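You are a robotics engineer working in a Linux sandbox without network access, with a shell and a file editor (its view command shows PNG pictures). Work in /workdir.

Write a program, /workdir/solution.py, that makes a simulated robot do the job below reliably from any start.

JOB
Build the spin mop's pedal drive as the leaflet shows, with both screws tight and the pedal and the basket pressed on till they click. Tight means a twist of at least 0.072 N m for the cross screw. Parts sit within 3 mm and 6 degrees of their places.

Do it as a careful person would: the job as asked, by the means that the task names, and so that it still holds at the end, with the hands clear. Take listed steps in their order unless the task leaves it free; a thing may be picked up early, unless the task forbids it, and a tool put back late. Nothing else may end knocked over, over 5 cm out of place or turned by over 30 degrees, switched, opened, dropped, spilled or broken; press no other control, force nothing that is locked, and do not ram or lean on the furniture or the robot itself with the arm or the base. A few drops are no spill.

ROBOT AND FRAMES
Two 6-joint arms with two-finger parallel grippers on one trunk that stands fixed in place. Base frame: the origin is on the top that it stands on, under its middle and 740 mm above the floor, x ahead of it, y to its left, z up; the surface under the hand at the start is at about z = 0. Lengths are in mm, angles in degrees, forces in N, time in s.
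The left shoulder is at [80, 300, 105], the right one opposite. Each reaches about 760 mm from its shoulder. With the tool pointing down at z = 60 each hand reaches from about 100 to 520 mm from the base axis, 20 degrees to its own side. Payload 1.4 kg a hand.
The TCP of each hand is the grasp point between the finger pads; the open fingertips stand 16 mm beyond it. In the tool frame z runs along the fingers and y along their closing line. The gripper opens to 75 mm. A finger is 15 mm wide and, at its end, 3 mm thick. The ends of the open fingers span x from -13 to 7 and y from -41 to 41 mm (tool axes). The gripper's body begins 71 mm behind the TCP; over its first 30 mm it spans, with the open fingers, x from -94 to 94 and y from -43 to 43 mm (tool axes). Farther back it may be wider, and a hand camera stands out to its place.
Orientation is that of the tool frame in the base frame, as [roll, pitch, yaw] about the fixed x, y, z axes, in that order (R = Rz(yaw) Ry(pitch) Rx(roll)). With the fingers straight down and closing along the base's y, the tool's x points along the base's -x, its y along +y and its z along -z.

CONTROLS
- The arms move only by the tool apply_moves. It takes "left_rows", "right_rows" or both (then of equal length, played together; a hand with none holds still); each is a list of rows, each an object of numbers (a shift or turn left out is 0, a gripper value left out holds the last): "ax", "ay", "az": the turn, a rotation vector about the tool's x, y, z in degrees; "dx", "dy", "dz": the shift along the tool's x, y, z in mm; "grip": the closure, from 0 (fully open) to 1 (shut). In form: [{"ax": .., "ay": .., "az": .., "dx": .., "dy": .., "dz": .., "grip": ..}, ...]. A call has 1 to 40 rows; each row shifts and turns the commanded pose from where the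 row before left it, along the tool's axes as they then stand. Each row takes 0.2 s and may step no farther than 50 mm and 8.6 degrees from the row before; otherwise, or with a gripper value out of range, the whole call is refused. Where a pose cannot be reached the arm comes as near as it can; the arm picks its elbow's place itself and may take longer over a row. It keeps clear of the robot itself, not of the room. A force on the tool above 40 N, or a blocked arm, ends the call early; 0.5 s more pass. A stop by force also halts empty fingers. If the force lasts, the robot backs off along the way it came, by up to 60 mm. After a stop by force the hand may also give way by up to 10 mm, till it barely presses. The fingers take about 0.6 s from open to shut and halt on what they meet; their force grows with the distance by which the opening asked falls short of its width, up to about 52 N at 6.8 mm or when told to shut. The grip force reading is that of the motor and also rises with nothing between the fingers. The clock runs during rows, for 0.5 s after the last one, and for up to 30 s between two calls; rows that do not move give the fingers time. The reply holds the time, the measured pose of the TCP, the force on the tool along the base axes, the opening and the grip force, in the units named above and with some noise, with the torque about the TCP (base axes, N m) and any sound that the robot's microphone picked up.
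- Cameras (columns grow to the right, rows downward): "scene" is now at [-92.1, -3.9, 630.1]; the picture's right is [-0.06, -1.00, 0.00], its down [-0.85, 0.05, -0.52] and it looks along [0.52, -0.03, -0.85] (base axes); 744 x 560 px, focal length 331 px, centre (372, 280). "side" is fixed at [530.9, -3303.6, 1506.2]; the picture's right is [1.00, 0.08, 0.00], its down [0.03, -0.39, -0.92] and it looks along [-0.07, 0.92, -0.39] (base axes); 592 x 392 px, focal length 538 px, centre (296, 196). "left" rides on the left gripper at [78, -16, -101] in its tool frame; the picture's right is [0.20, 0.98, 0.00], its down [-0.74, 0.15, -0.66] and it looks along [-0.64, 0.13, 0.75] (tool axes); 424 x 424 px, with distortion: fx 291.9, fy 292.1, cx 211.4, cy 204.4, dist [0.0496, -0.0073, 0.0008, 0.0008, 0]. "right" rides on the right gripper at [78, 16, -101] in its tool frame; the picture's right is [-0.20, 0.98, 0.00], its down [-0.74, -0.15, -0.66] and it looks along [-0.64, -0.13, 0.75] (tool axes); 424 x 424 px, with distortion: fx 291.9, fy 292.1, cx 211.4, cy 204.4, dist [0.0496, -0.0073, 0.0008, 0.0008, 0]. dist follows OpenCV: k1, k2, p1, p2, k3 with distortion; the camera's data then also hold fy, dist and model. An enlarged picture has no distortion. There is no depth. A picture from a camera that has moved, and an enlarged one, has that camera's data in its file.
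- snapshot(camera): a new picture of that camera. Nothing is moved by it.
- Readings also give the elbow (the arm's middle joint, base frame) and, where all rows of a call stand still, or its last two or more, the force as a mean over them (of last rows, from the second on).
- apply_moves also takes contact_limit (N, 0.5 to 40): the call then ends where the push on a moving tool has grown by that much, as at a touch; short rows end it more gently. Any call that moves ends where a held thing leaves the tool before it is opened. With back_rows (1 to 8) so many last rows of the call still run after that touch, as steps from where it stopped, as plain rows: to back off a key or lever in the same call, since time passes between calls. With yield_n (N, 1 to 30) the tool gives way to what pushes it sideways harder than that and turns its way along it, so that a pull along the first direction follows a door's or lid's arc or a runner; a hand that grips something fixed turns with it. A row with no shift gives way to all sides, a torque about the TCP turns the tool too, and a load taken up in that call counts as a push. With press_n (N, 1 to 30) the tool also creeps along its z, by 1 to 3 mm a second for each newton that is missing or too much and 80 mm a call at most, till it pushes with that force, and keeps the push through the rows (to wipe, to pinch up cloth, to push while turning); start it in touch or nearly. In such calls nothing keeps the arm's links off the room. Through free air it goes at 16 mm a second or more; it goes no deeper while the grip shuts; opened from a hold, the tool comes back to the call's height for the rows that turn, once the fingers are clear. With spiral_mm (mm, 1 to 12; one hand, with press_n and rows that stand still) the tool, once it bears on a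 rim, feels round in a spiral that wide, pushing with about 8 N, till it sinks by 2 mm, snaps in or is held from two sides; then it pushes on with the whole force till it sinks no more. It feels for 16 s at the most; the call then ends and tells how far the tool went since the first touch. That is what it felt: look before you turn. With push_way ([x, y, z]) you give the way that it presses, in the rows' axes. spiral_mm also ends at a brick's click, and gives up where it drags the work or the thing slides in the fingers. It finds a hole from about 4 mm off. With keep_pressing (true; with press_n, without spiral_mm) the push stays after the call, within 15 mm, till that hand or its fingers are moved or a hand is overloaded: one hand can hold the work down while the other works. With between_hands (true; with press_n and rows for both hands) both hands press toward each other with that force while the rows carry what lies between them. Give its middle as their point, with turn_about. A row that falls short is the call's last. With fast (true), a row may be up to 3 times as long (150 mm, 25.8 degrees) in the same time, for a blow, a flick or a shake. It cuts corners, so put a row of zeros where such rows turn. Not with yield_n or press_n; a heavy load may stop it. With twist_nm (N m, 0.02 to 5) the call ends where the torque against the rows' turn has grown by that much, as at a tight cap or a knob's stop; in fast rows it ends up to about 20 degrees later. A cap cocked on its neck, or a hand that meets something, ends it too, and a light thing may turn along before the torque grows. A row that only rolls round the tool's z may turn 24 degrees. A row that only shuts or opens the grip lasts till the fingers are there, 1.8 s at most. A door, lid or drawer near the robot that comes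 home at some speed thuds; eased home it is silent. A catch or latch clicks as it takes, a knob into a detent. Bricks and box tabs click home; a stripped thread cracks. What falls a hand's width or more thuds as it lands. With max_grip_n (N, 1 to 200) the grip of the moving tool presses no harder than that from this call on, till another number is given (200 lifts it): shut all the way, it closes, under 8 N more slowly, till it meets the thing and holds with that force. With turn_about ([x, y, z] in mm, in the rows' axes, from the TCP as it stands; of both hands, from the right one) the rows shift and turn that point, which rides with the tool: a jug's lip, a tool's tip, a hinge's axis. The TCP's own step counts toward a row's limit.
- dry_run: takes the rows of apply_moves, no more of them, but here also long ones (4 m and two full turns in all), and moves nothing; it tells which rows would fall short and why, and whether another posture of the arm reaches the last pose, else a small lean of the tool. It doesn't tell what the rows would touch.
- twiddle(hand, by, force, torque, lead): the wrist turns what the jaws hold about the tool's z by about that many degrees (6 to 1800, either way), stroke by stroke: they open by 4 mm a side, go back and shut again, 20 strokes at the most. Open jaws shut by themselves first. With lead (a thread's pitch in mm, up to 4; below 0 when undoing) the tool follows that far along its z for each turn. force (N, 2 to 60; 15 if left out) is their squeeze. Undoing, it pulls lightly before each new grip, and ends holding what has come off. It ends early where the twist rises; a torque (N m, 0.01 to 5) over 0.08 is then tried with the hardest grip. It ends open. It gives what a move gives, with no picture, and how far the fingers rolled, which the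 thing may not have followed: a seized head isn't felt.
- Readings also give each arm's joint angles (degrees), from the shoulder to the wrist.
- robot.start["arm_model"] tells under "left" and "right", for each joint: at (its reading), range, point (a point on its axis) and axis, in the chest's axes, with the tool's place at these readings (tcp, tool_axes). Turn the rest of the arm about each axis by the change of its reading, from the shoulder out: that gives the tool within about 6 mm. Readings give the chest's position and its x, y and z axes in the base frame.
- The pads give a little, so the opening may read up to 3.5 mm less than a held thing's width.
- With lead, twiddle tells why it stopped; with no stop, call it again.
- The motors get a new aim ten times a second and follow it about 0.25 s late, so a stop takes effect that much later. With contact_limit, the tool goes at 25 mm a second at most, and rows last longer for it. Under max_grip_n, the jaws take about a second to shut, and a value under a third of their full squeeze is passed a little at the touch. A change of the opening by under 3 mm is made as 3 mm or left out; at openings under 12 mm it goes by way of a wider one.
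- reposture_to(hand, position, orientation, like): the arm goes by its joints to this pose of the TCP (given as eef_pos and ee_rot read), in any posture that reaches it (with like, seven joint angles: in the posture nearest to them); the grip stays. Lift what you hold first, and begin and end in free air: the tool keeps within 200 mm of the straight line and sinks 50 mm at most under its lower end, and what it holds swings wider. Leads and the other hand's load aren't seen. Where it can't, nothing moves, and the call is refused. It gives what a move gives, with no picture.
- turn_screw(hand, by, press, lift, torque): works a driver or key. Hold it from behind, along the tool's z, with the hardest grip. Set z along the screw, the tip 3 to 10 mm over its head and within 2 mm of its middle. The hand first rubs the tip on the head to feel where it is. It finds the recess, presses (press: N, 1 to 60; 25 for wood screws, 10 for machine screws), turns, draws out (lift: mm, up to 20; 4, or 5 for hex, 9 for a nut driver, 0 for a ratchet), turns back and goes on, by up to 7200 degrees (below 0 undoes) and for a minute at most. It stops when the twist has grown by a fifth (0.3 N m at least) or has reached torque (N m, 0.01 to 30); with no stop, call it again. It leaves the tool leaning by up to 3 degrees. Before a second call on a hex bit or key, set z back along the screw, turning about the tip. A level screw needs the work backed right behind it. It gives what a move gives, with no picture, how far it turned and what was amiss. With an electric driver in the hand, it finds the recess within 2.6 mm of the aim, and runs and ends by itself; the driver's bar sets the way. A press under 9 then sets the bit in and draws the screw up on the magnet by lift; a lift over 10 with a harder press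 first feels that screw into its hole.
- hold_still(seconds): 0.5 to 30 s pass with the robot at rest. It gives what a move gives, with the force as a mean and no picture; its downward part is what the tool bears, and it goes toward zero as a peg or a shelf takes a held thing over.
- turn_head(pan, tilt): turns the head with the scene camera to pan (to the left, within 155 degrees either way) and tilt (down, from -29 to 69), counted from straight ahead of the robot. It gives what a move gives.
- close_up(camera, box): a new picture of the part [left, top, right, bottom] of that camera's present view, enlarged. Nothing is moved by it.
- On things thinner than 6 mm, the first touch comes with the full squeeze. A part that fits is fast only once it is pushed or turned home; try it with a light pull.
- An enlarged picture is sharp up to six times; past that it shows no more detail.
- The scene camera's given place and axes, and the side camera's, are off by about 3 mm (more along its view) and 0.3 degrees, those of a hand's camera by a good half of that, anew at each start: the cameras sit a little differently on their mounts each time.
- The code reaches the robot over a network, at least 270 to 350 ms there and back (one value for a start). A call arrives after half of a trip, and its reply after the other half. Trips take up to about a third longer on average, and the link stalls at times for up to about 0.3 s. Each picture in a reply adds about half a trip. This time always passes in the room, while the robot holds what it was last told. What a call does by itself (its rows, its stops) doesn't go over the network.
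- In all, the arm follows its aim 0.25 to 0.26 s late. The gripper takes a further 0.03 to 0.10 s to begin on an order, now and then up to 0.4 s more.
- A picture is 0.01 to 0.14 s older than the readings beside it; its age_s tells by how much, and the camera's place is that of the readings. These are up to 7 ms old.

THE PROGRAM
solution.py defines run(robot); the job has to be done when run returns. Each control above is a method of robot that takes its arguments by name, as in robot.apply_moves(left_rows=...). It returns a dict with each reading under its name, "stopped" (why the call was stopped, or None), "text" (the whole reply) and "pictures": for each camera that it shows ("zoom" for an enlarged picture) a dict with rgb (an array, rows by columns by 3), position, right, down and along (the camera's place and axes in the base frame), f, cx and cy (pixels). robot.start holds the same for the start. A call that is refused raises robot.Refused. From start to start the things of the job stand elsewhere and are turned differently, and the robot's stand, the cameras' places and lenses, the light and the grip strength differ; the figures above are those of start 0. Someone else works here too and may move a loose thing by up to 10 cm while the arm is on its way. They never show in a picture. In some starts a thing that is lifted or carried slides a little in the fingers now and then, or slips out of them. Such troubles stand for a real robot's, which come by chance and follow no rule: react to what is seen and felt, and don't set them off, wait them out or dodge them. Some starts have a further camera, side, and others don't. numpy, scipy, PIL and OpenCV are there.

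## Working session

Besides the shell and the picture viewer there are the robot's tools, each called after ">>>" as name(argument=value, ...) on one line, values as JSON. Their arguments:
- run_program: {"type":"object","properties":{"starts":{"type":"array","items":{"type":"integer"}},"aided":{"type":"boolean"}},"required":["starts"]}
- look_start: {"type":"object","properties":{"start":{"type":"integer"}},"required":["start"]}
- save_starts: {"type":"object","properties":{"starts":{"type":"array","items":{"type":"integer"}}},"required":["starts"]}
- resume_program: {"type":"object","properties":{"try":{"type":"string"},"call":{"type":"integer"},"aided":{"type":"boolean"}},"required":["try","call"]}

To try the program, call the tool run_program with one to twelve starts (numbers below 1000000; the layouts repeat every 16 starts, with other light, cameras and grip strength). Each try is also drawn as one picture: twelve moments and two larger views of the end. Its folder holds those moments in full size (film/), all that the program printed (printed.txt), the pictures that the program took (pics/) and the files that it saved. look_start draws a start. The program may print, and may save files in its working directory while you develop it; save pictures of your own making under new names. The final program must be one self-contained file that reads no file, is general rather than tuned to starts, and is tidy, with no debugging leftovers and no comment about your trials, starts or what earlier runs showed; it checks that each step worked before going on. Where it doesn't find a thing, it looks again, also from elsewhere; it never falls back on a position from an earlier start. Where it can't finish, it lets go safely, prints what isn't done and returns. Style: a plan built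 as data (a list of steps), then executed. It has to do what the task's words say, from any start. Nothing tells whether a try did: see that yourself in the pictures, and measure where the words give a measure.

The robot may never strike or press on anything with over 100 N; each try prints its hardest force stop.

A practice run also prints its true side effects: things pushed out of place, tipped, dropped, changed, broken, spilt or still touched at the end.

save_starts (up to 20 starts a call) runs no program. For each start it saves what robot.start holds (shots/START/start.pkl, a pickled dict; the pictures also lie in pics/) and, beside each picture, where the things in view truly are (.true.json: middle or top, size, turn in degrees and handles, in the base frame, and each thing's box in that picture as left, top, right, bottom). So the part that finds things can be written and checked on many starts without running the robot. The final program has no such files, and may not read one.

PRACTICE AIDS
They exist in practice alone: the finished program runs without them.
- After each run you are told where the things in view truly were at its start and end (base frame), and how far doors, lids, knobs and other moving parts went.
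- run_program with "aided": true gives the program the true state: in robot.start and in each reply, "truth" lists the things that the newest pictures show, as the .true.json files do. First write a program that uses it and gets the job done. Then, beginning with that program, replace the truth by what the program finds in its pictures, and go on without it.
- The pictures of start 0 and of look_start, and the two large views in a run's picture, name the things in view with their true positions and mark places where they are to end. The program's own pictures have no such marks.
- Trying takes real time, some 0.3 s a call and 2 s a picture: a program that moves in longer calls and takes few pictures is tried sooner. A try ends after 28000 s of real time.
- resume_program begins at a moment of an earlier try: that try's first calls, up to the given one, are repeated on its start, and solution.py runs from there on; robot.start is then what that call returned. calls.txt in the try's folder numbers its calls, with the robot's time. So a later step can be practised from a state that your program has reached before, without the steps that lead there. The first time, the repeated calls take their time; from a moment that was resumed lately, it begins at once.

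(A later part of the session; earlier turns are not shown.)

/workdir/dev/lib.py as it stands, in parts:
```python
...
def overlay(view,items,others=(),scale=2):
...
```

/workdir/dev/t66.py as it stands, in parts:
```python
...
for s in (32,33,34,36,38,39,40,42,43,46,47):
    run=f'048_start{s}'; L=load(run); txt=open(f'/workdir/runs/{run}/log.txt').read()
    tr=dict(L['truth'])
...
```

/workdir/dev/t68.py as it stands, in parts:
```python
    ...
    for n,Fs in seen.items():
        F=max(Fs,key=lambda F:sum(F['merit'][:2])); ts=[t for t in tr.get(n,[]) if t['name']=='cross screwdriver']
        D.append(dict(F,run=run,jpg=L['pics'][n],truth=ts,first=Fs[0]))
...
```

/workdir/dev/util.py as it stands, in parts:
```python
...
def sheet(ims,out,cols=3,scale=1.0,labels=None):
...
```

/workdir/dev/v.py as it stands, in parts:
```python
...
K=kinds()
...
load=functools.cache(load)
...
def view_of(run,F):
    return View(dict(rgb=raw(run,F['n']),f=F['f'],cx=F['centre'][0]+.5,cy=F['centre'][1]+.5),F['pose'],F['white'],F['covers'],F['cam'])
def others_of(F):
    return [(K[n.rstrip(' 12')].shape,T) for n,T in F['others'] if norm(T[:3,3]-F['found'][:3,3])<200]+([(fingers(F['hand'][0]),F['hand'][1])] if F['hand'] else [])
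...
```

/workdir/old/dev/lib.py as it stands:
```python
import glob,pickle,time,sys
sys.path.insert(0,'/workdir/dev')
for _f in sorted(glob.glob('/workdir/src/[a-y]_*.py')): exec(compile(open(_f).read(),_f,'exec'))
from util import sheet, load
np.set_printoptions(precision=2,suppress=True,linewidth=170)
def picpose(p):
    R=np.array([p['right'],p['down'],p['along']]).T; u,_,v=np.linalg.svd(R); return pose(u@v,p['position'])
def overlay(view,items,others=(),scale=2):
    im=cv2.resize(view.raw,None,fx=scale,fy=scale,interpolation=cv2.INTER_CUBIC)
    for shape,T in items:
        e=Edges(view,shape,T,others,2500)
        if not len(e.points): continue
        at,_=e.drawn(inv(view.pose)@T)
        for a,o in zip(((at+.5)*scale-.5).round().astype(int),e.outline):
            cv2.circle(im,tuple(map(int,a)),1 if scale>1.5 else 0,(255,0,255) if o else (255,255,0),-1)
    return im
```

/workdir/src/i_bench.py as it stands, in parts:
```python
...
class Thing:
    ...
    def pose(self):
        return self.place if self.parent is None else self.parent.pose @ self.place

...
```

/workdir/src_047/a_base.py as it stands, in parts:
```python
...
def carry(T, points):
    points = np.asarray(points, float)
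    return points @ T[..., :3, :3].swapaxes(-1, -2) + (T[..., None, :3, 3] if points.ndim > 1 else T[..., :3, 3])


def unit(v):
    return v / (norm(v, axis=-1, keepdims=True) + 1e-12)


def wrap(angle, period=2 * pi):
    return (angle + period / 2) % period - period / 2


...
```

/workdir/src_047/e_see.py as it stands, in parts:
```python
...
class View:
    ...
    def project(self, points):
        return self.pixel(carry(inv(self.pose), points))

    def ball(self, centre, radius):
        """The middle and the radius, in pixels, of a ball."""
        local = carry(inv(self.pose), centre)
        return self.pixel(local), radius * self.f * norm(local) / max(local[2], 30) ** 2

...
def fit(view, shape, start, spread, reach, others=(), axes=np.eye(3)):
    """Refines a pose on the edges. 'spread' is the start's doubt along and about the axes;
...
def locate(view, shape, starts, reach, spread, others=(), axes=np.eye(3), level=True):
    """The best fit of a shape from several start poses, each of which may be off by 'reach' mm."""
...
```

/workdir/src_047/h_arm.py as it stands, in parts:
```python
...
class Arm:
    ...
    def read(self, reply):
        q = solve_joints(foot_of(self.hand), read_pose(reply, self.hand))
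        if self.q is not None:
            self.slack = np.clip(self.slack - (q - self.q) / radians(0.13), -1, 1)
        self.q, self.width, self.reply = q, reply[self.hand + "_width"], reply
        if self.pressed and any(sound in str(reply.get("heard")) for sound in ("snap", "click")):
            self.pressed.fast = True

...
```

```bash
cd /workdir && grep -n "flaw" src/c_shape.py; cd dev; cat > t72.py <<'E'
from v import *
import re,glob
for run in [f.split('/')[-1] for f in sorted(glob.glob('/workdir/runs/04[568]_start*'))]:
    txt=open(f'/workdir/runs/{run}/log.txt').read()
    ms=list(re.finditer(r'closed ([\d.]+)\n((?:[^\n]*held[^\n]*\n)+)(?:[^\n]*\n){0,3}?\[(\d+) \d+s\] screw \d (\w+) tilt ([\d.]+)(.*?)(STATE|TROUBLE)',txt,re.S))
    if not ms: continue
    L=load(run); tr=dict(L['truth'])
    for m in ms:
        sunk=re.findall(r'\[(\d+) \d+s\] sunk [-\d.]+ \[(.*?)\] (\[.*?\])',m[6])
        if not sunk: continue
        n=int(sunk[-1][0])
        F=next((F for F in L['fits'] if F['n']>n and F['name']=='cover'),None)
        if F is None: continue
        T=F['hand'][1]
        near=lambda k:min((t for t in tr[k] if t['name']=='cross screw'),key=lambda t:norm(t['centre']-carry(T,[0,0,16])),default={'centre':[0,0,np.nan]})['centre']
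        held=[re.sub(r' +',' ',l.split('(held)')[1]).replace('[ ','[').replace(' ]',']') for l in m[2].strip().split('\n')]
        held=[re.sub(r' sh[\d.]+','',h) for h in held]
        b=[float(x) for x in sunk[-1][1].split()]
        print(run[1:3]+run[9:],'side' if T[2,0]<0 else 'end ',len(sunk),b[:3],'e',round(near(F['n'])[2]-37.8-b[2],1),m[7][0],'|'.join(held))
    load.cache_clear()
E
python t72.py
```

```text
101:    and 'flaw' how far the solids may be from the real thing."""
103:    def __init__(self, solids, colour, grain, lines=(), flaw=None):
105:        self.flaw = flaw or (0.1 if colour else 0.3)
450 side 1 [-1.8, -0.2, 5.4] e 0.8 S  0.55/0.52 d [-3. -0.9 1.9] r [-0.5 -8.9 -1.]| 0.60/0.58 d [-1.8 -1. 0.2] r [-4.2 -10. -0.5]| 0.64/0.61 d [-0.4 0.1 -0.7] r [2.8 0.5 4.7]
451 end  1 [0.1, -1.2, 3.8] e 2.4 S  0.94/0.98 d [-0.1 0.6 1.2] r [-2.5 2.6 -0.3]| 1.00/0.98 d [-0.7 -0.3 -0.1] r [-0.3 -3. 2.1]
4514 end  1 [0.3, 1.1, 3.3] e 0.9 S  0.87/0.96 d [-1.4 0.7 1.9] r [-2.5 2.8 -1.8]| 1.00/0.94 d [-1.5 -0.4 0.9] r [-0.4 -2.7 3.4]
4515 end  1 [0.4, 1.2, 5.3] e 1.9 S  0.95/0.95 d [-1.5 -0.2 1.1] r [4.3 -0.6 1.5]| 0.95/0.94 d [-0.5 0.3 0.7] r [2.5 0. -0.9]
452 end  1 [0.3, -1.6, 5.9] e 0.3 T  0.93/0.93 d [-1.4 -0.3 2.2] r [2.8 -0.4 0.8]| 1.00/0.93 d [-1.4 0.1 2.1] r [0.8 0.1 -1.7]
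4832 side 1 [-0.0, 0.9, 5.4] e 0.8 S  0.63/0.64 d [-1.1 -0.8 2.1] r [1. 8.8 -0.6]| 0.70/0.58 d [1.2 0.4 -1.1] r [-1.6 12. 1.]
4832 side 1 [-0.5, -0.3, 5.9] e 1.3 S  0.68/0.67 d [3.1 -0.2 -2.1] r [-0.1 -0.1 -3.9]| 0.75/0.72 d [-0.6 -0. 0.6] r [2. -1.2 2.4]
4833 side 1 [3.2, -0.3, 4.9] e 1.3 S  0.60/0.67 d [-2.1 -1. 2.9] r [-1.6 -4.8 -5.6]| 0.66/0.63 d [-1.5 -0.6 3.1] r [1.4 -1.3 0.4]
4833 end  1 [0.3, -0.6, 5.1] e 1.1 S  0.82/0.87 d [-1.6 0.1 0.8] r [-3.2 -0.7 0.]| 0.85/0.87 d [-0.7 -0.1 1.] r [-2.1 -0.2 0.5]
4834 side 1 [0.2, 0.1, 5.6] e 0.6 S  0.52/0.60 d [-0.9 -0.2 1.1] r [1.6 -5. -5.3]| 0.82/0.76 d [0.9 -0.7 -1.5] r [-21.5 -3.4 -18.1]| 0.58/0.65 d [-1.6 0.4 2.2] r [3.5 -1.1 2.8]
4834 end  1 [-0.0, -0.1, 4.5] e 1.7 S  1.00/0.97 d [-3. -0.2 1.5] r [2.9 -0.3 3.]| 1.00/0.95 d [-0.8 0.2 1.2] r [2.3 0.8 1.]
4836 end  1 [-0.1, 0.5, 4.8] e 0.4 S  1.00/0.98 d [-2.3 0. 2.5] r [-2.4 -0.6 2.6]| 1.00/0.96 d [-1.5 -0.2 2.3] r [-2.4 0.4 1.2]
4836 end  1 [0.8, 0.9, 5.9] e 1.3 S  0.95/0.91 d [-1.7 0.1 2.1] r [-2.4 -0.7 0.8]| 0.97/0.95 d [-1.3 0.2 2.1] r [-1.4 0.1 -0.4]
4838 side 1 [0.6, 0.0, 5.0] e 2.2 S  0.67/0.71 d [0.1 -0.2 0.4] r [0.7 0.2 3.1]| 0.61/0.58 d [0.8 0.1 -1.] r [-0.9 0.7 -0.5]| 0.67/0.66 d [0.7 0.1 -1.] r [-12.9 0.3 -12.4]
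4838 side 2 [1.7, -0.5, 4.4] e -0.2 S  0.57/0.62 d [-0.6 -0.6 1.6] r [-1.3 -5.2 -0.8]| 0.86/0.85 d [-2.4 -1. 4.3] r [-6.3 -5.4 -4.2]| 0.63/0.64 d [-0.8 -0.5 1.8] r [2.1 -0.2 1.2]
4839 end  1 [0.0, -1.2, 5.6] e 3.6 S  1.00/0.92 d [0.1 -0.3 1.6] r [1.3 -1.3 -3.3]| 0.97/0.88 d [-0.6 -0.2 1.6] r [0.6 0.9 -1.]
4839 side 1 [0.5, 0.4, 5.8] e 0.4 S  0.63/0.67 d [-2. -1.1 3.3] r [-0.7 -5.7 -3.2]| 0.61/0.63 d [-2. -0.8 3.9] r [-0. -1.8 1.3]
4840 side 1 [-0.0, -0.2, 5.9] e 1.3 S  0.67/0.66 d [2.4 -0.5 -1.3] r [-1.6 -0.7 -6.]| 0.62/0.57 d [-0.1 -0. 0.5] r [-1.7 3.1 -0.2]| 0.77/0.73 d [-0.2 -0.1 0.6] r [-8.8 3.7 -5.9]
4840 side 1 [-0.7, 0.3, 5.9] e 0.3 S  0.63/0.62 d [0.5 -0.2 -1.4] r [2.6 -0.4 1.4]| 0.61/0.60 d [-1.2 -0.3 1.7] r [-0.5 0.8 -0.1]
4842 end  1 [0.4, -1.3, 5.8] e 1.4 S  0.94/0.98 d [-1.7 0. 2.1] r [-0.9 0.6 0.8]| 1.00/1.00 d [-1.3 0.2 1.4] r [-1.5 -1.2 0.5]
4842 side 1 [0.1, -0.5, 6.0] e 1.2 T  0.68/0.71 d [0.4 -0.2 -0.4] r [-0.9 -0.4 -2.2]| 0.67/0.72 d [-0.5 0.2 0.6] r [-1.6 0.1 -1.5]
4843 side 1 [-1.0, -0.0, 4.1] e 2.1 S  0.55/0.64 d [-1.1 0.9 1.7] r [3. -4.8 5.8]| 0.86/0.80 d [0.8 0.5 -0.7] r [-26.8 -2. -10.4]| 0.70/0.64 d [0.3 0.2 -0.5] r [2.5 1.6 1.7]
4843 side 1 [1.0, 0.2, 3.0] e 1.2 S  0.58/0.63 d [-0. 0. -0.8] r [0.6 0.6 -2.1]| 0.62/0.59 d [0.6 0.3 -0.9] r [-3.2 -0.7 -1.]
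4846 end  1 [2.0, 0.6, 6.4] e 3.8 T  0.71/0.50 d [0.3 0.8 -0.8] r [-2. 7. -6.9]| 0.91/0.53 d [0.8 1. -2.6] r [-6.1 -2.5 -6.3]
4847 end  1 [0.4, -1.1, 5.2] e 2.0 S  0.84/0.96 d [-1. -0.7 2.3] r [3.1 3.3 0.1]| 0.97/0.98 d [-1.5 -0.1 1.6] r [2.1 -0.4 -0.7]
4847 end  1 [0.5, 2.0, 5.8] e 2.4 S  0.91/0.97 d [-0.7 -0.6 0.3] r [3.6 2.5 -2.8]| 1.00/0.98 d [-0.5 0.2 -0.2] r [1.2 -2.1 -2.9]
```

```bash
cd /workdir/dev; cat > t73.py <<'E'
from v import *
ims=[]
for a in sys.argv[2:]:
    s,k=a.split(':'); run=f'{sys.argv[1]}_start{s}'; L=load(run); n=int(k)
    F=[F for F in L['fits'] if F['n']==n][-1]; v=view_of(run,F); S=K['screw'].shape
    p=v.project(carry(F['starts'][0],S.centre)); r=int(v.ball(carry(F['starts'][0],S.centre),13)[1])
    for im in (v.raw,overlay(v,[(S,F['starts'][0])],others_of(F),1),overlay(v,[(S,F['found'])],others_of(F),1)):
        ims.append(cv2.resize(cv2.getRectSubPix(im,(2*r,2*r),tuple(map(float,p))),(280,280),interpolation=cv2.INTER_CUBIC))
sheet(ims,'a.png',6,1,[a for a in sys.argv[2:] for _ in range(3)])
E
python t73.py 048 46:540 46:550 46:553 46:578; grep -n "screw . (held)" ../runs/048_start42/log.txt ../runs/048_start39/log.txt | cut -c1-90
```

```text
../runs/048_start42/log.txt:339:[681 947s]   fit right screw 1 (held) 0.77/0.71 sh0.74 d [
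../runs/048_start42/log.txt:340:[684 952s]   fit right screw 1 (held) 0.74/0.72 sh0.73 d [
../runs/048_start42/log.txt:349:[718 1000s]   fit left screw 1 (held) 0.94/0.98 sh0.72 d [
../runs/048_start42/log.txt:350:[721 1008s]   fit left screw 1 (held) 1.00/1.00 sh0.73 d [
../runs/048_start42/log.txt:368:[758 1064s]   fit left screw 2 (held) 0.83/0.74 sh0.74 d [
../runs/048_start42/log.txt:369:[761 1068s]   fit left screw 2 (held) 0.84/0.77 sh0.75 d [
../runs/048_start42/log.txt:379:[786 1103s]   fit left screw 2 (held) 0.68/0.71 sh0.71 d [
../runs/048_start42/log.txt:380:[789 1110s]   fit left screw 2 (held) 0.67/0.72 sh0.71 d [
../runs/048_start39/log.txt:291:[557 804s]   fit right screw 1 (held) 1.00/0.92 sh0.72 d [
../runs/048_start39/log.txt:292:[560 810s]   fit right screw 1 (held) 0.97/0.88 sh0.72 d [
../runs/048_start39/log.txt:316:[597 867s]   fit right screw 2 (held) 0.64/0.66 sh0.82 d [
../runs/048_start39/log.txt:317:[600 871s]   fit right screw 2 (held) 0.62/0.66 sh0.82 d [
../runs/048_start39/log.txt:334:[627 908s]   fit right screw 2 (held) 0.63/0.67 sh0.70 d [
../runs/048_start39/log.txt:335:[630 914s]   fit right screw 2 (held) 0.61/0.63 sh0.72 d [
```

View /workdir/pics/a.png

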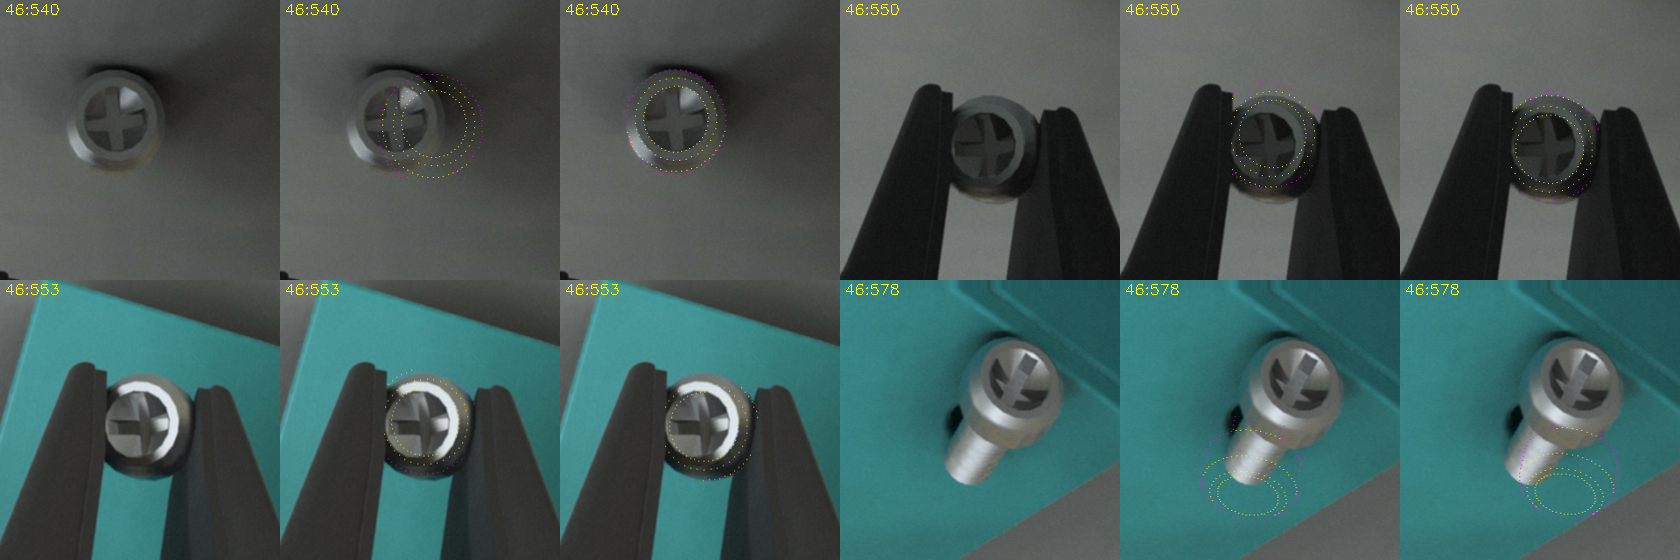

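```bash
cd /workdir/dev; cat > t74.py <<'E'
from v import *
import glob
for run in [f.split('/')[-1] for f in sorted(glob.glob('/workdir/runs/048_start*'))]:
    L=load(run); seen=set()
    for F in L['fits']:
        if F['name'].startswith('screw ') and F['held'] and F['reach']==3:
            v=view_of(run,F); S=K['screw'].shape; T=F['starts'][0]; o=others_of(F); out=[]
            for reach,k in ((3,1),(3,4)):
                f=locate(v,S,[T],reach,k*F['spread'],o,F['axes'],False)
                if k>1: f=fit(v,S,f.pose,k*F['spread'],.7,o,F['axes'])
                A=F['axes']; ax=f.pose[:3,2]@A; a0=T[:3,2]@A
                out.append(f"{f.outline:.2f}/{f.edges:.2f} skew {degrees(ax[1]):5.1f} lean {degrees(wrap(np.arctan2(ax[0],ax[2])-np.arctan2(a0[0],a0[2]))):5.1f}")
            print(run[9:],F['n'],'side' if abs(unit(v.pose[:3,3]-T[:3,3])@T[:3,2])<.7 else 'end ',F['hand'][0],*out,sep=' | ')
    load.cache_clear()
E
python t74.py; python t73.py 048 42:789 39:630 42:761 39:600
```

```text
32 | 583 | side | 7.8 | 0.68/0.72 skew   3.2 lean   0.4 | 0.71/0.70 skew   3.1 lean   0.6
32 | 586 | side | 7.8 | 0.66/0.55 skew  -0.3 lean  12.0 | 0.65/0.55 skew  -0.6 lean  12.3
32 | 620 | end  | 7.8 | 0.78/0.88 skew  -2.9 lean   0.1 | 0.78/0.87 skew  -2.9 lean   0.1
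32 | 623 | end  | 7.8 | 0.96/0.89 skew  -2.7 lean   0.0 | 0.93/0.87 skew  -2.6 lean   0.1
32 | 651 | side | 7.5 | 0.68/0.67 skew   2.6 lean  -0.2 | 0.73/0.70 skew   2.6 lean  -0.2
32 | 654 | side | 7.5 | 0.72/0.72 skew   2.4 lean  -1.0 | 0.74/0.70 skew   2.3 lean  -1.0
33 | 433 | side | 7.8 | 0.63/0.68 skew   4.1 lean  -4.9 | 0.56/0.63 skew   3.9 lean  -5.2
33 | 436 | side | 7.8 | 0.68/0.64 skew   4.0 lean  -1.2 | 0.68/0.67 skew   4.2 lean  -1.2
33 | 483 | end  | 7.8 | 0.79/0.85 skew  -1.9 lean  -0.7 | 0.83/0.86 skew  -2.6 lean  -0.9
33 | 486 | end  | 7.8 | 0.87/0.88 skew  -1.8 lean  -0.3 | 1.00/0.91 skew  -3.9 lean   0.3
34 | 928 | end  | 7.8 | 0.82/0.86 skew   0.6 lean   0.8 | 0.82/0.82 skew   0.6 lean   0.8
34 | 931 | end  | 7.8 | 0.84/0.86 skew   0.8 lean   0.7 | 0.89/0.88 skew   1.3 lean   0.7
34 | 960 | side | 7.8 | 0.51/0.60 skew   5.3 lean  -5.0 | 0.56/0.56 skew   5.0 lean  -4.2
34 | 964 | side | 7.8 | 0.59/0.64 skew   4.9 lean  -0.6 | 0.56/0.62 skew   4.9 lean  -0.8
34 | 1055 | end  | 7.8 | 1.00/0.97 skew   4.1 lean  -0.2 | 0.93/0.96 skew   4.8 lean   0.2
34 | 1058 | end  | 7.8 | 1.00/0.95 skew   5.3 lean   0.8 | 1.00/0.95 skew   5.4 lean   0.8
36 | 481 | end  | 7.6 | 1.00/0.97 skew  -0.1 lean  -0.6 | 0.96/0.96 skew  -0.4 lean  -0.7
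36 | 484 | end  | 7.6 | 1.00/0.96 skew  -0.9 lean   0.4 | 1.00/0.97 skew  -1.1 lean   0.4
36 | 522 | end  | 7.6 | 0.92/0.90 skew  -0.8 lean  -0.7 | 0.95/0.90 skew  -0.8 lean  -0.7
36 | 525 | end  | 7.6 | 1.00/0.95 skew  -1.3 lean   0.1 | 0.97/0.94 skew  -1.3 lean   0.1
38 | 434 | side | 7.7 | 0.81/0.76 skew   0.7 lean  -0.4 | 0.79/0.75 skew   0.8 lean  -0.6
38 | 437 | side | 7.7 | 0.77/0.70 skew   0.8 lean  -0.3 | 0.79/0.73 skew   0.9 lean  -0.4
38 | 464 | side | 7.7 | 0.63/0.67 skew  -1.7 lean   0.1 | 0.63/0.68 skew  -1.7 lean   0.1
38 | 467 | side | 7.7 | 0.64/0.63 skew  -1.5 lean   0.7 | 0.61/0.61 skew  -1.3 lean   0.7
38 | 508 | side | 7.7 | 0.59/0.65 skew   0.1 lean  -5.2 | 0.56/0.57 skew  -0.1 lean  -0.7
38 | 512 | side | 7.7 | 0.63/0.64 skew   0.8 lean  -0.1 | 0.64/0.66 skew   0.6 lean  -0.2
38 | 522 | side | 7.7 | 0.61/0.62 skew   0.0 lean   5.3 | 0.62/0.65 skew   0.2 lean   5.3
39 | 557 | end  | 7.8 | 1.00/0.91 skew  -1.1 lean  -1.3 | 0.97/0.90 skew  -1.1 lean  -1.3
39 | 560 | end  | 7.8 | 0.97/0.88 skew  -1.0 lean   1.0 | 0.88/0.87 skew   5.8 lean   2.5
39 | 597 | side | 8.1 | 0.62/0.65 skew  21.5 lean  -1.2 | 0.68/0.67 skew  21.7 lean  -1.3
39 | 600 | side | 8.1 | 0.63/0.66 skew  21.4 lean  -0.4 | 0.68/0.70 skew  21.7 lean  -0.5
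39 | 627 | side | 7.8 | 0.63/0.67 skew   2.3 lean  -5.7 | 0.67/0.67 skew   1.8 lean  -5.6
39 | 630 | side | 7.8 | 0.61/0.62 skew   1.3 lean  -1.7 | 0.60/0.60 skew   2.1 lean  -2.6
40 | 645 | side | 8.0 | 0.64/0.65 skew   3.8 lean  -0.8 | 0.63/0.63 skew   3.6 lean  -0.9
40 | 648 | side | 8.0 | 0.60/0.57 skew   3.3 lean   3.0 | 0.60/0.56 skew   3.4 lean   3.0
40 | 681 | side | 8.0 | 0.64/0.62 skew  -0.0 lean  -1.1 | 0.65/0.62 skew   0.2 lean  -0.9
40 | 684 | side | 8.0 | 0.62/0.59 skew   0.0 lean   0.4 | 0.51/0.55 skew   0.5 lean   0.6
42 | 681 | side | 7.8 | 0.80/0.75 skew   4.0 lean  -0.6 | 0.78/0.71 skew   4.2 lean  -0.7
42 | 684 | side | 7.8 | 0.72/0.72 skew   0.9 lean   0.8 | 0.73/0.71 skew   0.9 lean   0.8
42 | 718 | end  | 7.8 | 0.94/0.98 skew  -0.2 lean   0.6 | 0.97/0.98 skew  -0.4 lean   0.6
42 | 721 | end  | 7.8 | 1.00/1.00 skew  -0.7 lean  -1.2 | 1.00/1.00 skew  -0.8 lean  -1.2
42 | 758 | side | 7.8 | 0.80/0.75 skew  -3.7 lean   0.8 | 0.85/0.77 skew  -4.0 lean  -0.6
42 | 761 | side | 7.8 | 0.84/0.79 skew  -3.9 lean  -1.6 | 0.86/0.80 skew  -3.9 lean  -1.7
42 | 786 | side | 7.6 | 0.69/0.70 skew   0.8 lean  -0.4 | 0.65/0.70 skew   0.8 lean  -0.1
42 | 789 | side | 7.6 | 0.66/0.70 skew   0.5 lean  -0.2 | 0.65/0.72 skew   0.8 lean   0.5
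43 | 755 | side | 7.7 | 0.65/0.62 skew   2.6 lean  -1.3 | 0.75/0.68 skew   2.7 lean  -1.3
43 | 758 | side | 7.7 | 0.66/0.62 skew   2.9 lean  -0.4 | 0.66/0.62 skew   2.9 lean  -0.5
43 | 790 | side | 7.7 | 0.57/0.65 skew  -3.5 lean  -5.1 | 0.65/0.65 skew  -4.1 lean  -5.4
43 | 794 | side | 7.7 | 0.67/0.65 skew  -3.3 lean   1.4 | 0.67/0.62 skew  -3.2 lean   1.3
43 | 832 | end  | 8.0 | 1.00/0.94 skew -15.4 lean  -0.8 | 1.00/0.95 skew -15.4 lean  -0.7
43 | 835 | end  | 8.0 | 0.94/0.90 skew -15.1 lean   0.2 | 0.94/0.91 skew -15.1 lean   0.3
43 | 864 | side | 7.7 | 0.63/0.67 skew   2.1 lean   0.6 | 0.65/0.66 skew   2.0 lean   0.6
43 | 867 | side | 7.7 | 0.61/0.62 skew   0.1 lean  -0.7 | 0.61/0.57 skew   0.4 lean  -0.7
46 | 550 | end  | 8.3 | 0.50/0.59 skew -12.0 lean   3.3 | 0.76/0.51 skew -12.8 lean   3.9
46 | 553 | end  | 8.3 | 0.94/0.56 skew -12.1 lean  -1.9 | 0.91/0.56 skew -12.8 lean  -1.5
47 | 453 | end  | 7.6 | 0.90/0.98 skew   2.6 lean   3.2 | 0.91/0.98 skew   3.3 lean   3.0
47 | 456 | end  | 7.6 | 0.97/0.98 skew   2.8 lean  -0.5 | 0.94/0.98 skew   4.2 lean  -0.7
47 | 497 | end  | 7.6 | 0.94/0.97 skew   1.6 lean   3.0 | 0.94/0.98 skew   1.6 lean   3.1
47 | 500 | end  | 7.6 | 1.00/0.98 skew  -0.2 lean  -2.1 | 1.00/0.99 skew  -0.2 lean  -2.1
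```

View /workdir/pics/a.png

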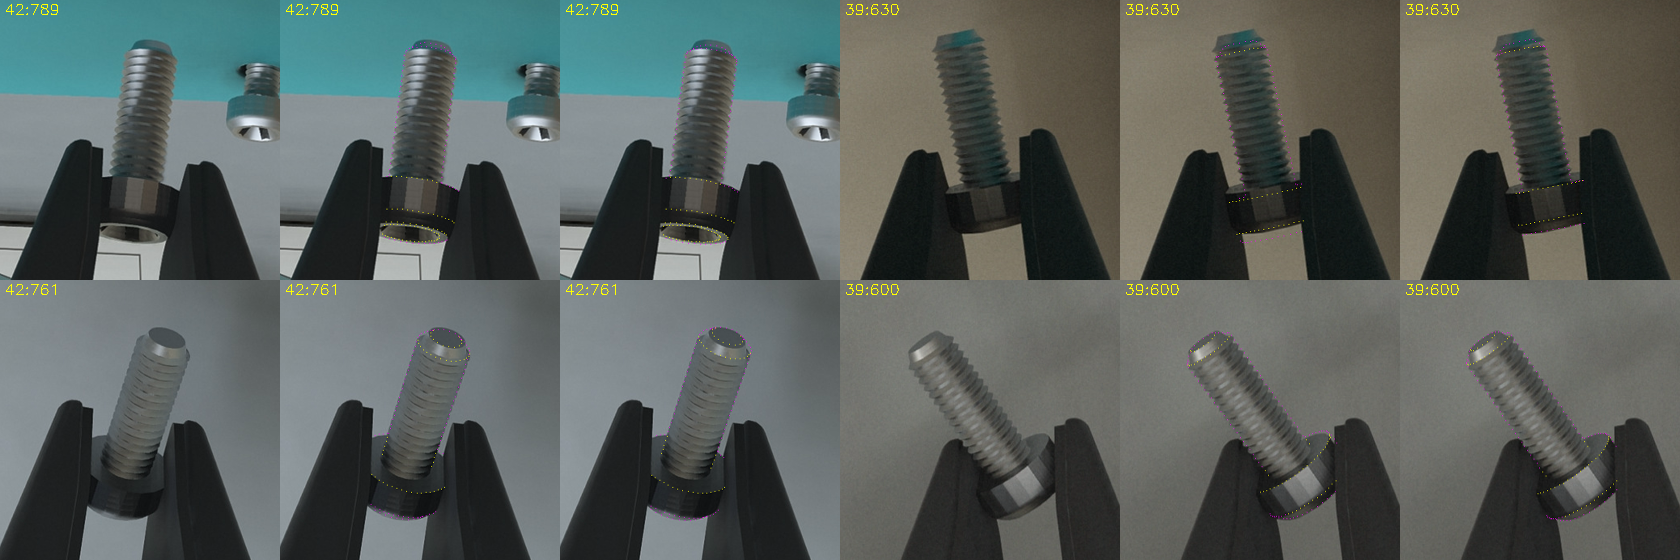

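```bash
cd /workdir/dev; cat > t75.py <<'E'
from v import *
run='048_start46'; L=load(run); tr=dict(L['truth'])
hd=lambda T:(carry(T,[0,0,9]).round(1),round(degrees(np.arctan2(T[1,2],T[0,2])),1))
for F in L['fits']:
    if F['name']=='screw 1' and F['n']<556:
        print(F['n'],F['cam'],np.round(F['merit'],2),hd(F['starts'][0]),hd(F['found']),[(t['centre'],t['yaw']) for t in tr[F['n']] if t['name']=='cross screw' and norm(t['centre']-F['found'][:3,3])<30])
E
python t75.py; cat ../src/g_model.py | sed -n '1,200p' | grep -n "def \|doubt" 
```

```text
19:    ARM_DOUBT = np.r_[radians([1.5, 3, 3, 3, 3, 3]), doubt(14, [0.5, 0.5, 0.1]), doubt(0.4, 0.2), radians([0.06] * 6)]
21:    WOBBLE = doubt(0.45, 0.13)
24:    def __init__(self, start):
28:        self.doubt = np.r_[self.ARM_DOUBT, self.ARM_DOUBT, doubt([3, 3, 5], 0.3)]
31:    def errors(self, hand, x=None):
34:    def foot(self, hand, x=None):
37:    def offsets(self, hand, slack, x=None):
41:    def frames(self, hand, q, slack=0, x=None):
44:    def mount(self, hand, x=None):
47:    def camera(self, name, q=None, slack=0, x=None):
52:    def add_mount(self, hand, eye):
57:    def new_spot(self, T, spread):
61:        self.doubt = np.r_[self.doubt, spread, spread, spread / 50]
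64:    def spot(self, number, x=None):
67:    def add(self, sighting):
76:    def solve(self):
84:        def misses(x):
92:            J = np.stack([(misses(self.x + 1e-3 * nudge) - miss) * 1e3 for nudge in np.diag(self.doubt)], -1)
93:            prior, step = (self.x - self.guess) / self.doubt, np.zeros(len(self.x))
99:            self.x = self.x + step * self.doubtTraceback (most recent call last):
  File "/workdir/dev/t75.py", line 6, in <module>
    print(F['n'],F['cam'],np.round(F['merit'],2),hd(F['starts'][0]),hd(F['found']),[(t['centre'],t['yaw']) for t in tr[F['n']] if t['name']=='cross screw' and norm(t['centre']-F['found'][:3,3])<30])
                                                                                                                    ~~^^^^^^^^
KeyError: -1
```

```bash
cd /workdir/dev; sed -i "s/and F\['n'\]<556/and 0<F['n']<556/" t75.py; python t75.py; cat ../src/g_model.py
```

```text
22 scene [0.91 0.89 1.  ] (array([545.2,  36.3,   3.3]), np.float64(143.2)) (array([543.6,  34.4,   3. ]), np.float64(118.8)) [([543.0, 30.0, 3.0], 0.0)]
39 scene [0.79 0.82 1.  ] (array([543. ,  34.4,   3.6]), np.float64(118.7)) (array([544.2,  34.4,   2.9]), np.float64(118.6)) [([543.0, 30.0, 3.0], 0.0)]
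56 scene [0.82 0.82 1.  ] (array([543. ,  34.4,   3.6]), np.float64(118.6)) (array([543.8,  34.3,   3.2]), np.float64(118.2)) [([543.0, 30.0, 3.0], 0.0)]
534 left [0.89 0.87 1.  ] (array([543.1,  31.4,   3.6]), np.float64(118.3)) (array([543.1,  29.9,   4. ]), np.float64(123.2)) [([543.0, 30.0, 3.0], 0.0)]
538 left [0.81 0.86 1.  ] (array([543.3,  30.6,   4.1]), np.float64(119.3)) (array([546.6,  30.5,   2.4]), np.float64(123.4)) [([543.0, 30.0, 3.0], 0.0)]
540 left [0.83 0.89 1.  ] (array([545.6,  32.3,   3.5]), np.float64(120.0)) (array([545.2,  28.7,   2.3]), np.float64(126.4)) [([543.0, 30.0, 3.0], 0.0)]
550 left [0.71 0.5  0.82] (array([542.7,  31.8,  23. ]), np.float64(120.0)) (array([542.9,  32.8,  23.4]), np.float64(125.8)) [([544.0, 35.0, 23.0], 9.0)]
553 left [0.91 0.53 0.78] (array([376.7, 117.8,  74.8]), np.float64(167.3)) (array([376.8, 116.4,  77.4]), np.float64(114.3)) [([377.0, 115.0, 76.0], -130.0)]
# ---------------------------------------------------------------- calibration

@dataclass
class Sighting:
    """A thing's pose in a camera's frame and its covariance, with the arm's joints and the side that their play was on.
    'spot' numbers the thing's place on the table; 'lie' is its pose in that place's frame."""
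    camera: str
    q: np.ndarray
    slack: np.ndarray
    local: np.ndarray
    covariance: np.ndarray
    spot: int
    lie: np.ndarray


class Calibration:
    """The errors of both arms and of the cameras, estimated together with the places of the things seen at rest."""
    OFFSETS, FOOT, MOUNT, PLAY = slice(0, 6), slice(6, 12), slice(12, 18), slice(18, 24)
    ARM_DOUBT = np.r_[radians([1.5, 3, 3, 3, 3, 3]), doubt(14, [0.5, 0.5, 0.1]), doubt(0.4, 0.2), radians([0.06] * 6)]
    ARM_GUESS = np.r_[np.zeros(18), radians([0.11, 0.02, 0.02, 0.02, 0.02, 0.02])]
    WOBBLE = doubt(0.45, 0.13)
    HOME = radians([0, 25, -13, -12, 0, 0])

    def __init__(self, start):
        self.head = picture_pose(start["pictures"]["scene"])
        self.mounts = {hand: inv(read_pose(start, hand)) @ picture_pose(start["pictures"][hand]) for hand in SIDES}
        self.guess = np.r_[self.ARM_GUESS, self.ARM_GUESS, np.zeros(6)]
        self.doubt = np.r_[self.ARM_DOUBT, self.ARM_DOUBT, doubt([3, 3, 5], 0.3)]
        self.x, self.sightings, self.eyes = self.guess.copy(), [], {hand: [] for hand in SIDES}

    def errors(self, hand, x=None):
        return (self.x if x is None else x)[0 if hand == "left" else 24:][:24]

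    def foot(self, hand, x=None):
        return foot_of(hand) @ from_twist(self.errors(hand, x)[self.FOOT])

    def offsets(self, hand, slack, x=None):
        errors = self.errors(hand, x)
        return errors[self.OFFSETS] + errors[self.PLAY] * slack

    def frames(self, hand, q, slack=0, x=None):
        return chain(self.foot(hand, x), q + self.offsets(hand, slack, x))

    def mount(self, hand, x=None):
        return from_twist(self.errors(hand, x)[self.MOUNT]) @ self.mounts[hand]

    def camera(self, name, q=None, slack=0, x=None):
        if name == "scene":
            return self.head @ from_twist((self.x if x is None else x)[48:54])
        return self.frames(name, q, slack, x)[-1] @ self.mount(name, x)

    def add_mount(self, hand, eye):
        """Takes in a measurement of where a hand's camera sits on its tool."""
        self.eyes[hand].append(eye)
        self.mounts[hand][:3, 3] = np.median(self.eyes[hand], axis=0)

    def new_spot(self, T, spread):
        """Opens a place on the table near the pose T, within so many mm, and gives its number."""
        place = [T[0, 3], T[1, 3], yaw_of(T)]
        self.x, self.guess = np.r_[self.x, place], np.r_[self.guess, place]
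        self.doubt = np.r_[self.doubt, spread, spread, spread / 50]
        return (len(self.x) - 54) // 3 - 1

    def spot(self, number, x=None):
        return flat(*(self.x if x is None else x)[54:].reshape(-1, 3)[number].T)

    def add(self, sighting):
        """Takes the sighting in, and gives the thing's pose as the camera that saw it has it."""
        self.sightings.append(sighting)
        self.solve()
        resting = self.spot(sighting.spot) @ sighting.lie
        seen = self.camera(sighting.camera, sighting.q, sighting.slack) @ sighting.local
        wobble = np.diag(self.WOBBLE ** 2)
        return resting @ from_twist(wobble @ np.linalg.solve(wobble + sighting.covariance, to_twist(inv(resting) @ seen)))

    def solve(self):
        groups = []
        for name in {s.camera for s in self.sightings}:
            own = [s for s in self.sightings if s.camera == name]
            wobble = np.diag(self.WOBBLE ** 2)
            groups.append((name, *(np.array([getattr(s, key) for s in own]) for key in ("q", "slack", "local", "spot", "lie")),
                           np.linalg.inv(np.linalg.cholesky([s.covariance + wobble for s in own]))))

        def misses(x):
            rows = [(weights @ to_twist(inv(self.spot(spots, x) @ lies) @ self.camera(name, q, slack, x) @ local)[..., None])[..., 0]
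                    for name, q, slack, local, spots, lies, weights in groups]
            home = [(self.frames(hand, self.HOME, 0, x)[-1] - chain(foot_of(hand), self.HOME)[-1])[:3, 3] / 4 for hand in SIDES]
            return np.concatenate(rows + [np.concatenate(home)[None]])

        for _ in range(6):
            miss = misses(self.x)
            J = np.stack([(misses(self.x + 1e-3 * nudge) - miss) * 1e3 for nudge in np.diag(self.doubt)], -1)
            prior, step = (self.x - self.guess) / self.doubt, np.zeros(len(self.x))
            for again in range(4):
                left = miss + J @ step
                weight = 1 / (1 + (left ** 2).mean(1) / 4) if again else np.ones(len(miss))
                A, b = (J * np.sqrt(weight)[:, None, None]).reshape(-1, len(step)), (miss * np.sqrt(weight)[:, None]).ravel()
                step = -np.linalg.solve(A.T @ A + np.eye(len(step)), A.T @ b + prior)
            self.x = self.x + step * self.doubt
            if np.abs(step[:54]).max() < 0.3:
                break
```

```bash
cd /workdir; cat dev/t67.py; cat src/f_body.py; sed -n '/def carry/,/^def /p' src/a_base.py; dev/lg.sh 048_start35 745 2000 | grep -v "settled\|dry\|reply" | head -50 | cut -c1-150
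```

```text
from lib import *
say=lambda *a:print(*a)
def why(b,th,g):
    for arm in b.arms.values():
        tools=th.pose@g.poses; looks=backed_off(th,tools,30); aw=awkward(arm,tools,looks); c=b.pick_costs(arm,th,g)
        print(arm.hand,'aw',aw.round(1),'\n   c',c.round(1))
        k=np.argmin(aw); q=arm.joints_for(tools[k]); w=g.width+10
        if np.isfinite(aw[k]):
            print('   rooms',{t.name:round(float(b.room(arm,Obstacles([(t.kind.blocks,t.pose)],((),()),Clutter()),q,w))) for t in b.known(th) if norm(t.middle-th.middle)<250},'clutter',b.room(arm,Obstacles([(KEEP_OUT,shift(-999))],((),()),b.clutter),q,w),'body',b.room(arm,b.body,q,w),len(arm.banned))
if __name__=='__main__':
  for s in (47,43):
    b=restore(f'048_start{s}','11 screwdriver',Worker); th=b.things['screwdriver']; print(s,th.middle,th.pose[:3,2],th.askew); why(b,th,th.kind.grasps[1])
    im=b.clutter.taken[::-1,::-1].astype(np.uint8)*255; cv2.imwrite(f'/workdir/pics/m{s%2}{s}.png',im)
  F=[F for F in load('048_start43')['fits'] if F['name']=='screwdriver' and F['n']>1113]
  for f in F: print(f['n'],f['cam'],f['merit'],f['found'][:3].round(2).tolist())
# ---------------------------------------------------------------- the robot's body

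FINGER = np.array([[14.9, -3.5, 3.0], [-14.1, -35.5, 7.7], [-61.0, -80.0, 28.0]])  # tool z, x of the slanted edge, thickness
STRAIGHT_EDGE, FINGERS_SEEM_NEARER = 6.5, 1.4
FOLDED = radians([0, -35, 25, -25, 0, 0])
MAST = [Solid(rect(-25, 25, -25, 25), rect(-190, -140, -25, 25), 0, 560, edged=False), slab(-50, 42, -45, 45, 25)]
ARM_BASE = [post(48, 110), slab(-42, 42, -104, 104, 6)]
KEEP_OUT = [Solid(ring(0, 0, 54, 8), ring(-120, 0, 46, 8), 0, 600, edged=False)] + MAST[1:] + [
    solid for y in (300, -300) for solid in (post(82, 165, 60, y), slab(18, 102, y - 104, y + 104, 6))]


def fingers(width, sections=2):
    """The fingers' shape in the tool's frame."""
    solids = []
    for side, k in product((1, -1), range(sections)):
        outer, inner = (rect(far, STRAIGHT_EDGE, *sorted([side * width / 2, side * (width / 2 + thick)])) for _, far, thick in FINGER[k:k + 2])
        solids.append(Solid(inner, outer, FINGER[k + 1, 0], FINGER[k, 0]))
    return Shape(solids, "black", 0.6)


def gripper_balls(hand, width):
    """Balls that fill the gripper, in the tool's frame: x, y, z, radius and the room that each should have."""
    balls = []
    for z in (14.4, 11, 7, 2, -4, -11, -20, -32, -46):
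        far, r = np.interp(-z, -FINGER[:, 0], FINGER[:, 1]), np.interp(-z, -FINGER[:, 0], FINGER[:, 2]) / 2
        xs = np.linspace(far + r, STRAIGHT_EDGE - r, 2 + int((STRAIGHT_EDGE - far - 2 * r) / (2.2 * r + 2)))
        balls += [(x, side * (width / 2 + r), z, r, 1.5 + r / 2) for x in xs for side in (1, -1)]
    balls += [(x, y, -85, 17, 8) for x in (-78, -52, -26, -2) for y in (-36, -12, 12, 36)]
    balls += [(-44, 0, -125, 38, 12), (-44, 0, -165, 42, 15), (78, -16 * SIDES[hand], -101, 20, 8)]
    return np.array(balls + [(x, -10 * SIDES[hand], -120, 14, 8) for x in (20, 50)])


def arm_balls(frames):
    """Balls that fill an arm from its shoulder to its wrist, for the frames that 'chain' gives."""
    steps = np.linspace(0, 1, 6)[:, None]
    links = steps * LINKS[2], FOREARM - (1 - steps) * [205, 0, 0], [[55, 0, -30], [55, 0, -80]]
    centres = np.concatenate([carry(frame, points) for frame, points in zip(frames[1:4], links)], -2)
    return centres, np.array([50, 40, 36, 36, 42, 55, 48, 38, 34, 34, 38, 46, 42, 42.0])


def arm_outlines(frames, hand, width):
    """Clouds of points whose hulls cover what the arm hides in a picture."""
    star = unit(np.array([v for v in product((-1, 0, 1), repeat=3) if any(v)], float))
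    centres, radii = arm_balls(frames)
    balls = gripper_balls(hand, width)
    centres, radii = np.r_[centres, carry(frames[-1], balls[:, :3])], np.r_[radii, balls[:, 3]] + 10
    last = len(centres) - 1
    groups = [[k, k + 1] for k in range(11)] + [range(14, last - 4), [11, 12, 13, last - 4, last - 3], [last - 2, last - 1, last]]
    clouds = [(centres[group, None] + radii[group, None, None] * star).reshape(-1, 3) for group in map(list, groups)]
    return clouds + [carry(foot_of(hand), solid.corners) for solid in ARM_BASE]


class Obstacles:
    """What a hand keeps clear of: the table, convex solids, the balls of the other arm and clutter of unknown shape."""

    def __init__(self, placed, balls, clutter):
        planes = [np.resize(np.c_[s.normals, -s.offsets], (10, 4)) @ inv(T) for solids, T in placed for s in solids]
        self.planes, self.balls, self.clutter = np.array(planes, np.float32), balls, clutter

    def room(self, points, radii, over_table=True):
        """The free distance around each ball."""
        spots = points.reshape(-1, 3).astype(np.float32)
        low, high = spots.min(0), spots.max(0)
        least = (self.planes[..., :3] * np.where(self.planes[..., :3] > 0, low, high)).sum(2) + self.planes[..., 3]
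        free = np.minimum(spots[:, 2] if over_table else 200, self.clutter.distance(spots))
        for planes in self.planes[least.max(1) < 80]:
            free = np.minimum(free, (planes[:, :3] @ spots.T + planes[:, 3:]).max(0))
        for centre, radius in zip(*self.balls):
            if norm(centre - centre.clip(low, high)) < radius + 80:
                free = np.minimum(free, norm(spots - centre, axis=1) - radius)
        return free.reshape(points.shape[:-1]) - radii


class Clutter:
    """A map of the places where something other than bare table or a known thing was seen."""
    CELL, CORNER, SIZE, HEIGHT = 4.0, np.array([-200.0, -900.0]), (300, 450), 33.0

    def __init__(self):
        self.taken = np.zeros(self.SIZE, bool)
        self.apart = np.full(self.SIZE, 1e3, np.float32)
        self.cells = np.dstack([np.dstack(np.indices(self.SIZE)) * self.CELL + self.CORNER, np.full(self.SIZE, 10.0)])

    def update(self, view, strange, known):
        pixels = view.project(self.cells)
        seen = view.shows(pixels) & view.is_near(self.cells)
        explained = cv2.dilate(sample(known, pixels) * seen, np.ones((5, 5), np.uint8)) > 0
        self.taken = np.where(seen, sample(strange, pixels) > 0, self.taken) & ~explained
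        self.apart = cv2.distanceTransform((~self.taken).astype(np.uint8), cv2.DIST_L2, 5).clip(0, 250) * self.CELL

    def distance(self, points):
        i, j = ((points[:, :2] - self.CORNER) / self.CELL).round().clip(0, np.array(self.SIZE) - 1).astype(int).T
        aside, above = self.apart[i, j] - self.CELL, points[:, 2] - self.HEIGHT
        return np.where((aside > 0) & (above > 0), np.hypot(aside, above), np.maximum(aside, above))


def carry(T, points):
    points = np.asarray(points, float)
    return points @ T[..., :3, :3].swapaxes(-1, -2) + (T[..., None, :3, 3] if points.ndim > 1 else T[..., :3, 3])


def unit(v):
[745 1084s] under 0.83 12.05 13.58 0.06
[745 1084s] === STATE 7 screw 1 wall 50.4
[745 1084s] screw 1 direct inf relay 17.72
[749 1090s] BARRED right 14 14 [ 48. -9. 55. -32. 15. -49.]
[749 1090s] screw 1 direct inf relay 19.68
[751 1093s] BARRED left 21 17 [-80. 39. -12. -39. -12. 77.]
[751 1093s] screw 1 direct inf relay 20.03
[753 1095s] BARRED right 25 21 [ 71. -9. 51. -32. 4. -24.]
[753 1095s] screw 1 direct inf relay 20.55
[755 1097s] BARRED right 31 31 [ 90. -15. 52. -24. 10. 87.]
[755 1097s] screw 1 direct inf relay 21.69
[757 1100s] BARRED right 11 11 [ 70. -12. 52. -27. -4. -74.]
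[757 1100s] screw 1 direct inf relay 22.40
[759 1102s] BARRED left 20 16 [-75. 41. -7. -41. -30. 98.]
[759 1102s] screw 1 direct inf relay 22.75
[765 1111s] BARRED left 7 7 [-82. 27. 9. -68. -29. -43.]
[765 1111s] screw 1 direct inf relay 23.49
[769 1118s] BARRED right 14 14 [ 63. -12. 53. -32. 7. -41.]
[769 1118s] screw 1 direct inf relay 23.86
[771 1120s] BARRED right 28 28 [ 84. -16. 53. -28. 14. 68.]
[771 1120s] screw 1 direct inf relay 24.28
[773 1122s] BARRED left 17 17 [-86. 32. -1. -43. 4. 107.]
[773 1122s] screw 1 direct inf relay 24.92
[779 1131s] BARRED left 10 10 [-86. 29. 4. -56. -24. -72.]
[779 1131s] screw 1 direct inf relay 25.85
[783 1138s] BARRED right 11 11 [ 74. -16. 53. -23. -7. -103.]
[783 1138s] screw 1 direct inf relay 25.49
[798 1163s] pick miss [-1.09 -0.25 -3.63]
[799 1164s] closed 0.0
[803 1170s] TROUBLE the fingers missed the screw 1 
[806 1175s] screw 1 direct inf relay 25.91
[808 1177s] BARRED right 31 31 [ 79. -13. 51. -22. 18. 98.]
[808 1177s] screw 1 direct inf relay 26.26
[812 1183s] BARRED left 21 17 [-77. 44. -16. -36. -22. 72.]
[812 1183s] screw 1 direct inf relay 27.75
[814 1186s] BARRED left 31 31 [ -93. 31. -1. -43. -5. -115.]
[814 1186s] screw 1 direct inf relay 28.32
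[820 1194s] BARRED left 8 8 [-92. 27. 7. -69. 0. -25.]
[820 1194s] screw 1 direct inf relay 26.09
[835 1219s] pick miss [ 0.08 -1.77 -2.01]
[836 1221s] closed 2.4
[840 1226s] TROUBLE the fingers missed the screw 1 
[843 1231s] sites 700 stay 74.31 best [59.24 59.78 60.63] [359.04 5.49] -47.23 [9.1, 8.7, 9.0, 9.0, 7.1, 7.6, 3.2, 1.7]
[859 1259s] pick miss [-2.8 -2.41 -2.42]
[860 1260s] closed 15.1
[866 1274s] screw 1 direct inf relay 26.72
[871 1281s] TROUBLE the screw 1 is not where it was seen 
[887 1292s] screw 1 direct inf relay 25.16
[893 1307s] BARRED left 4 4 [-86. 25. 14. -79. -13. -18.]
[893 1307s] screw 1 direct inf relay 26.04
```

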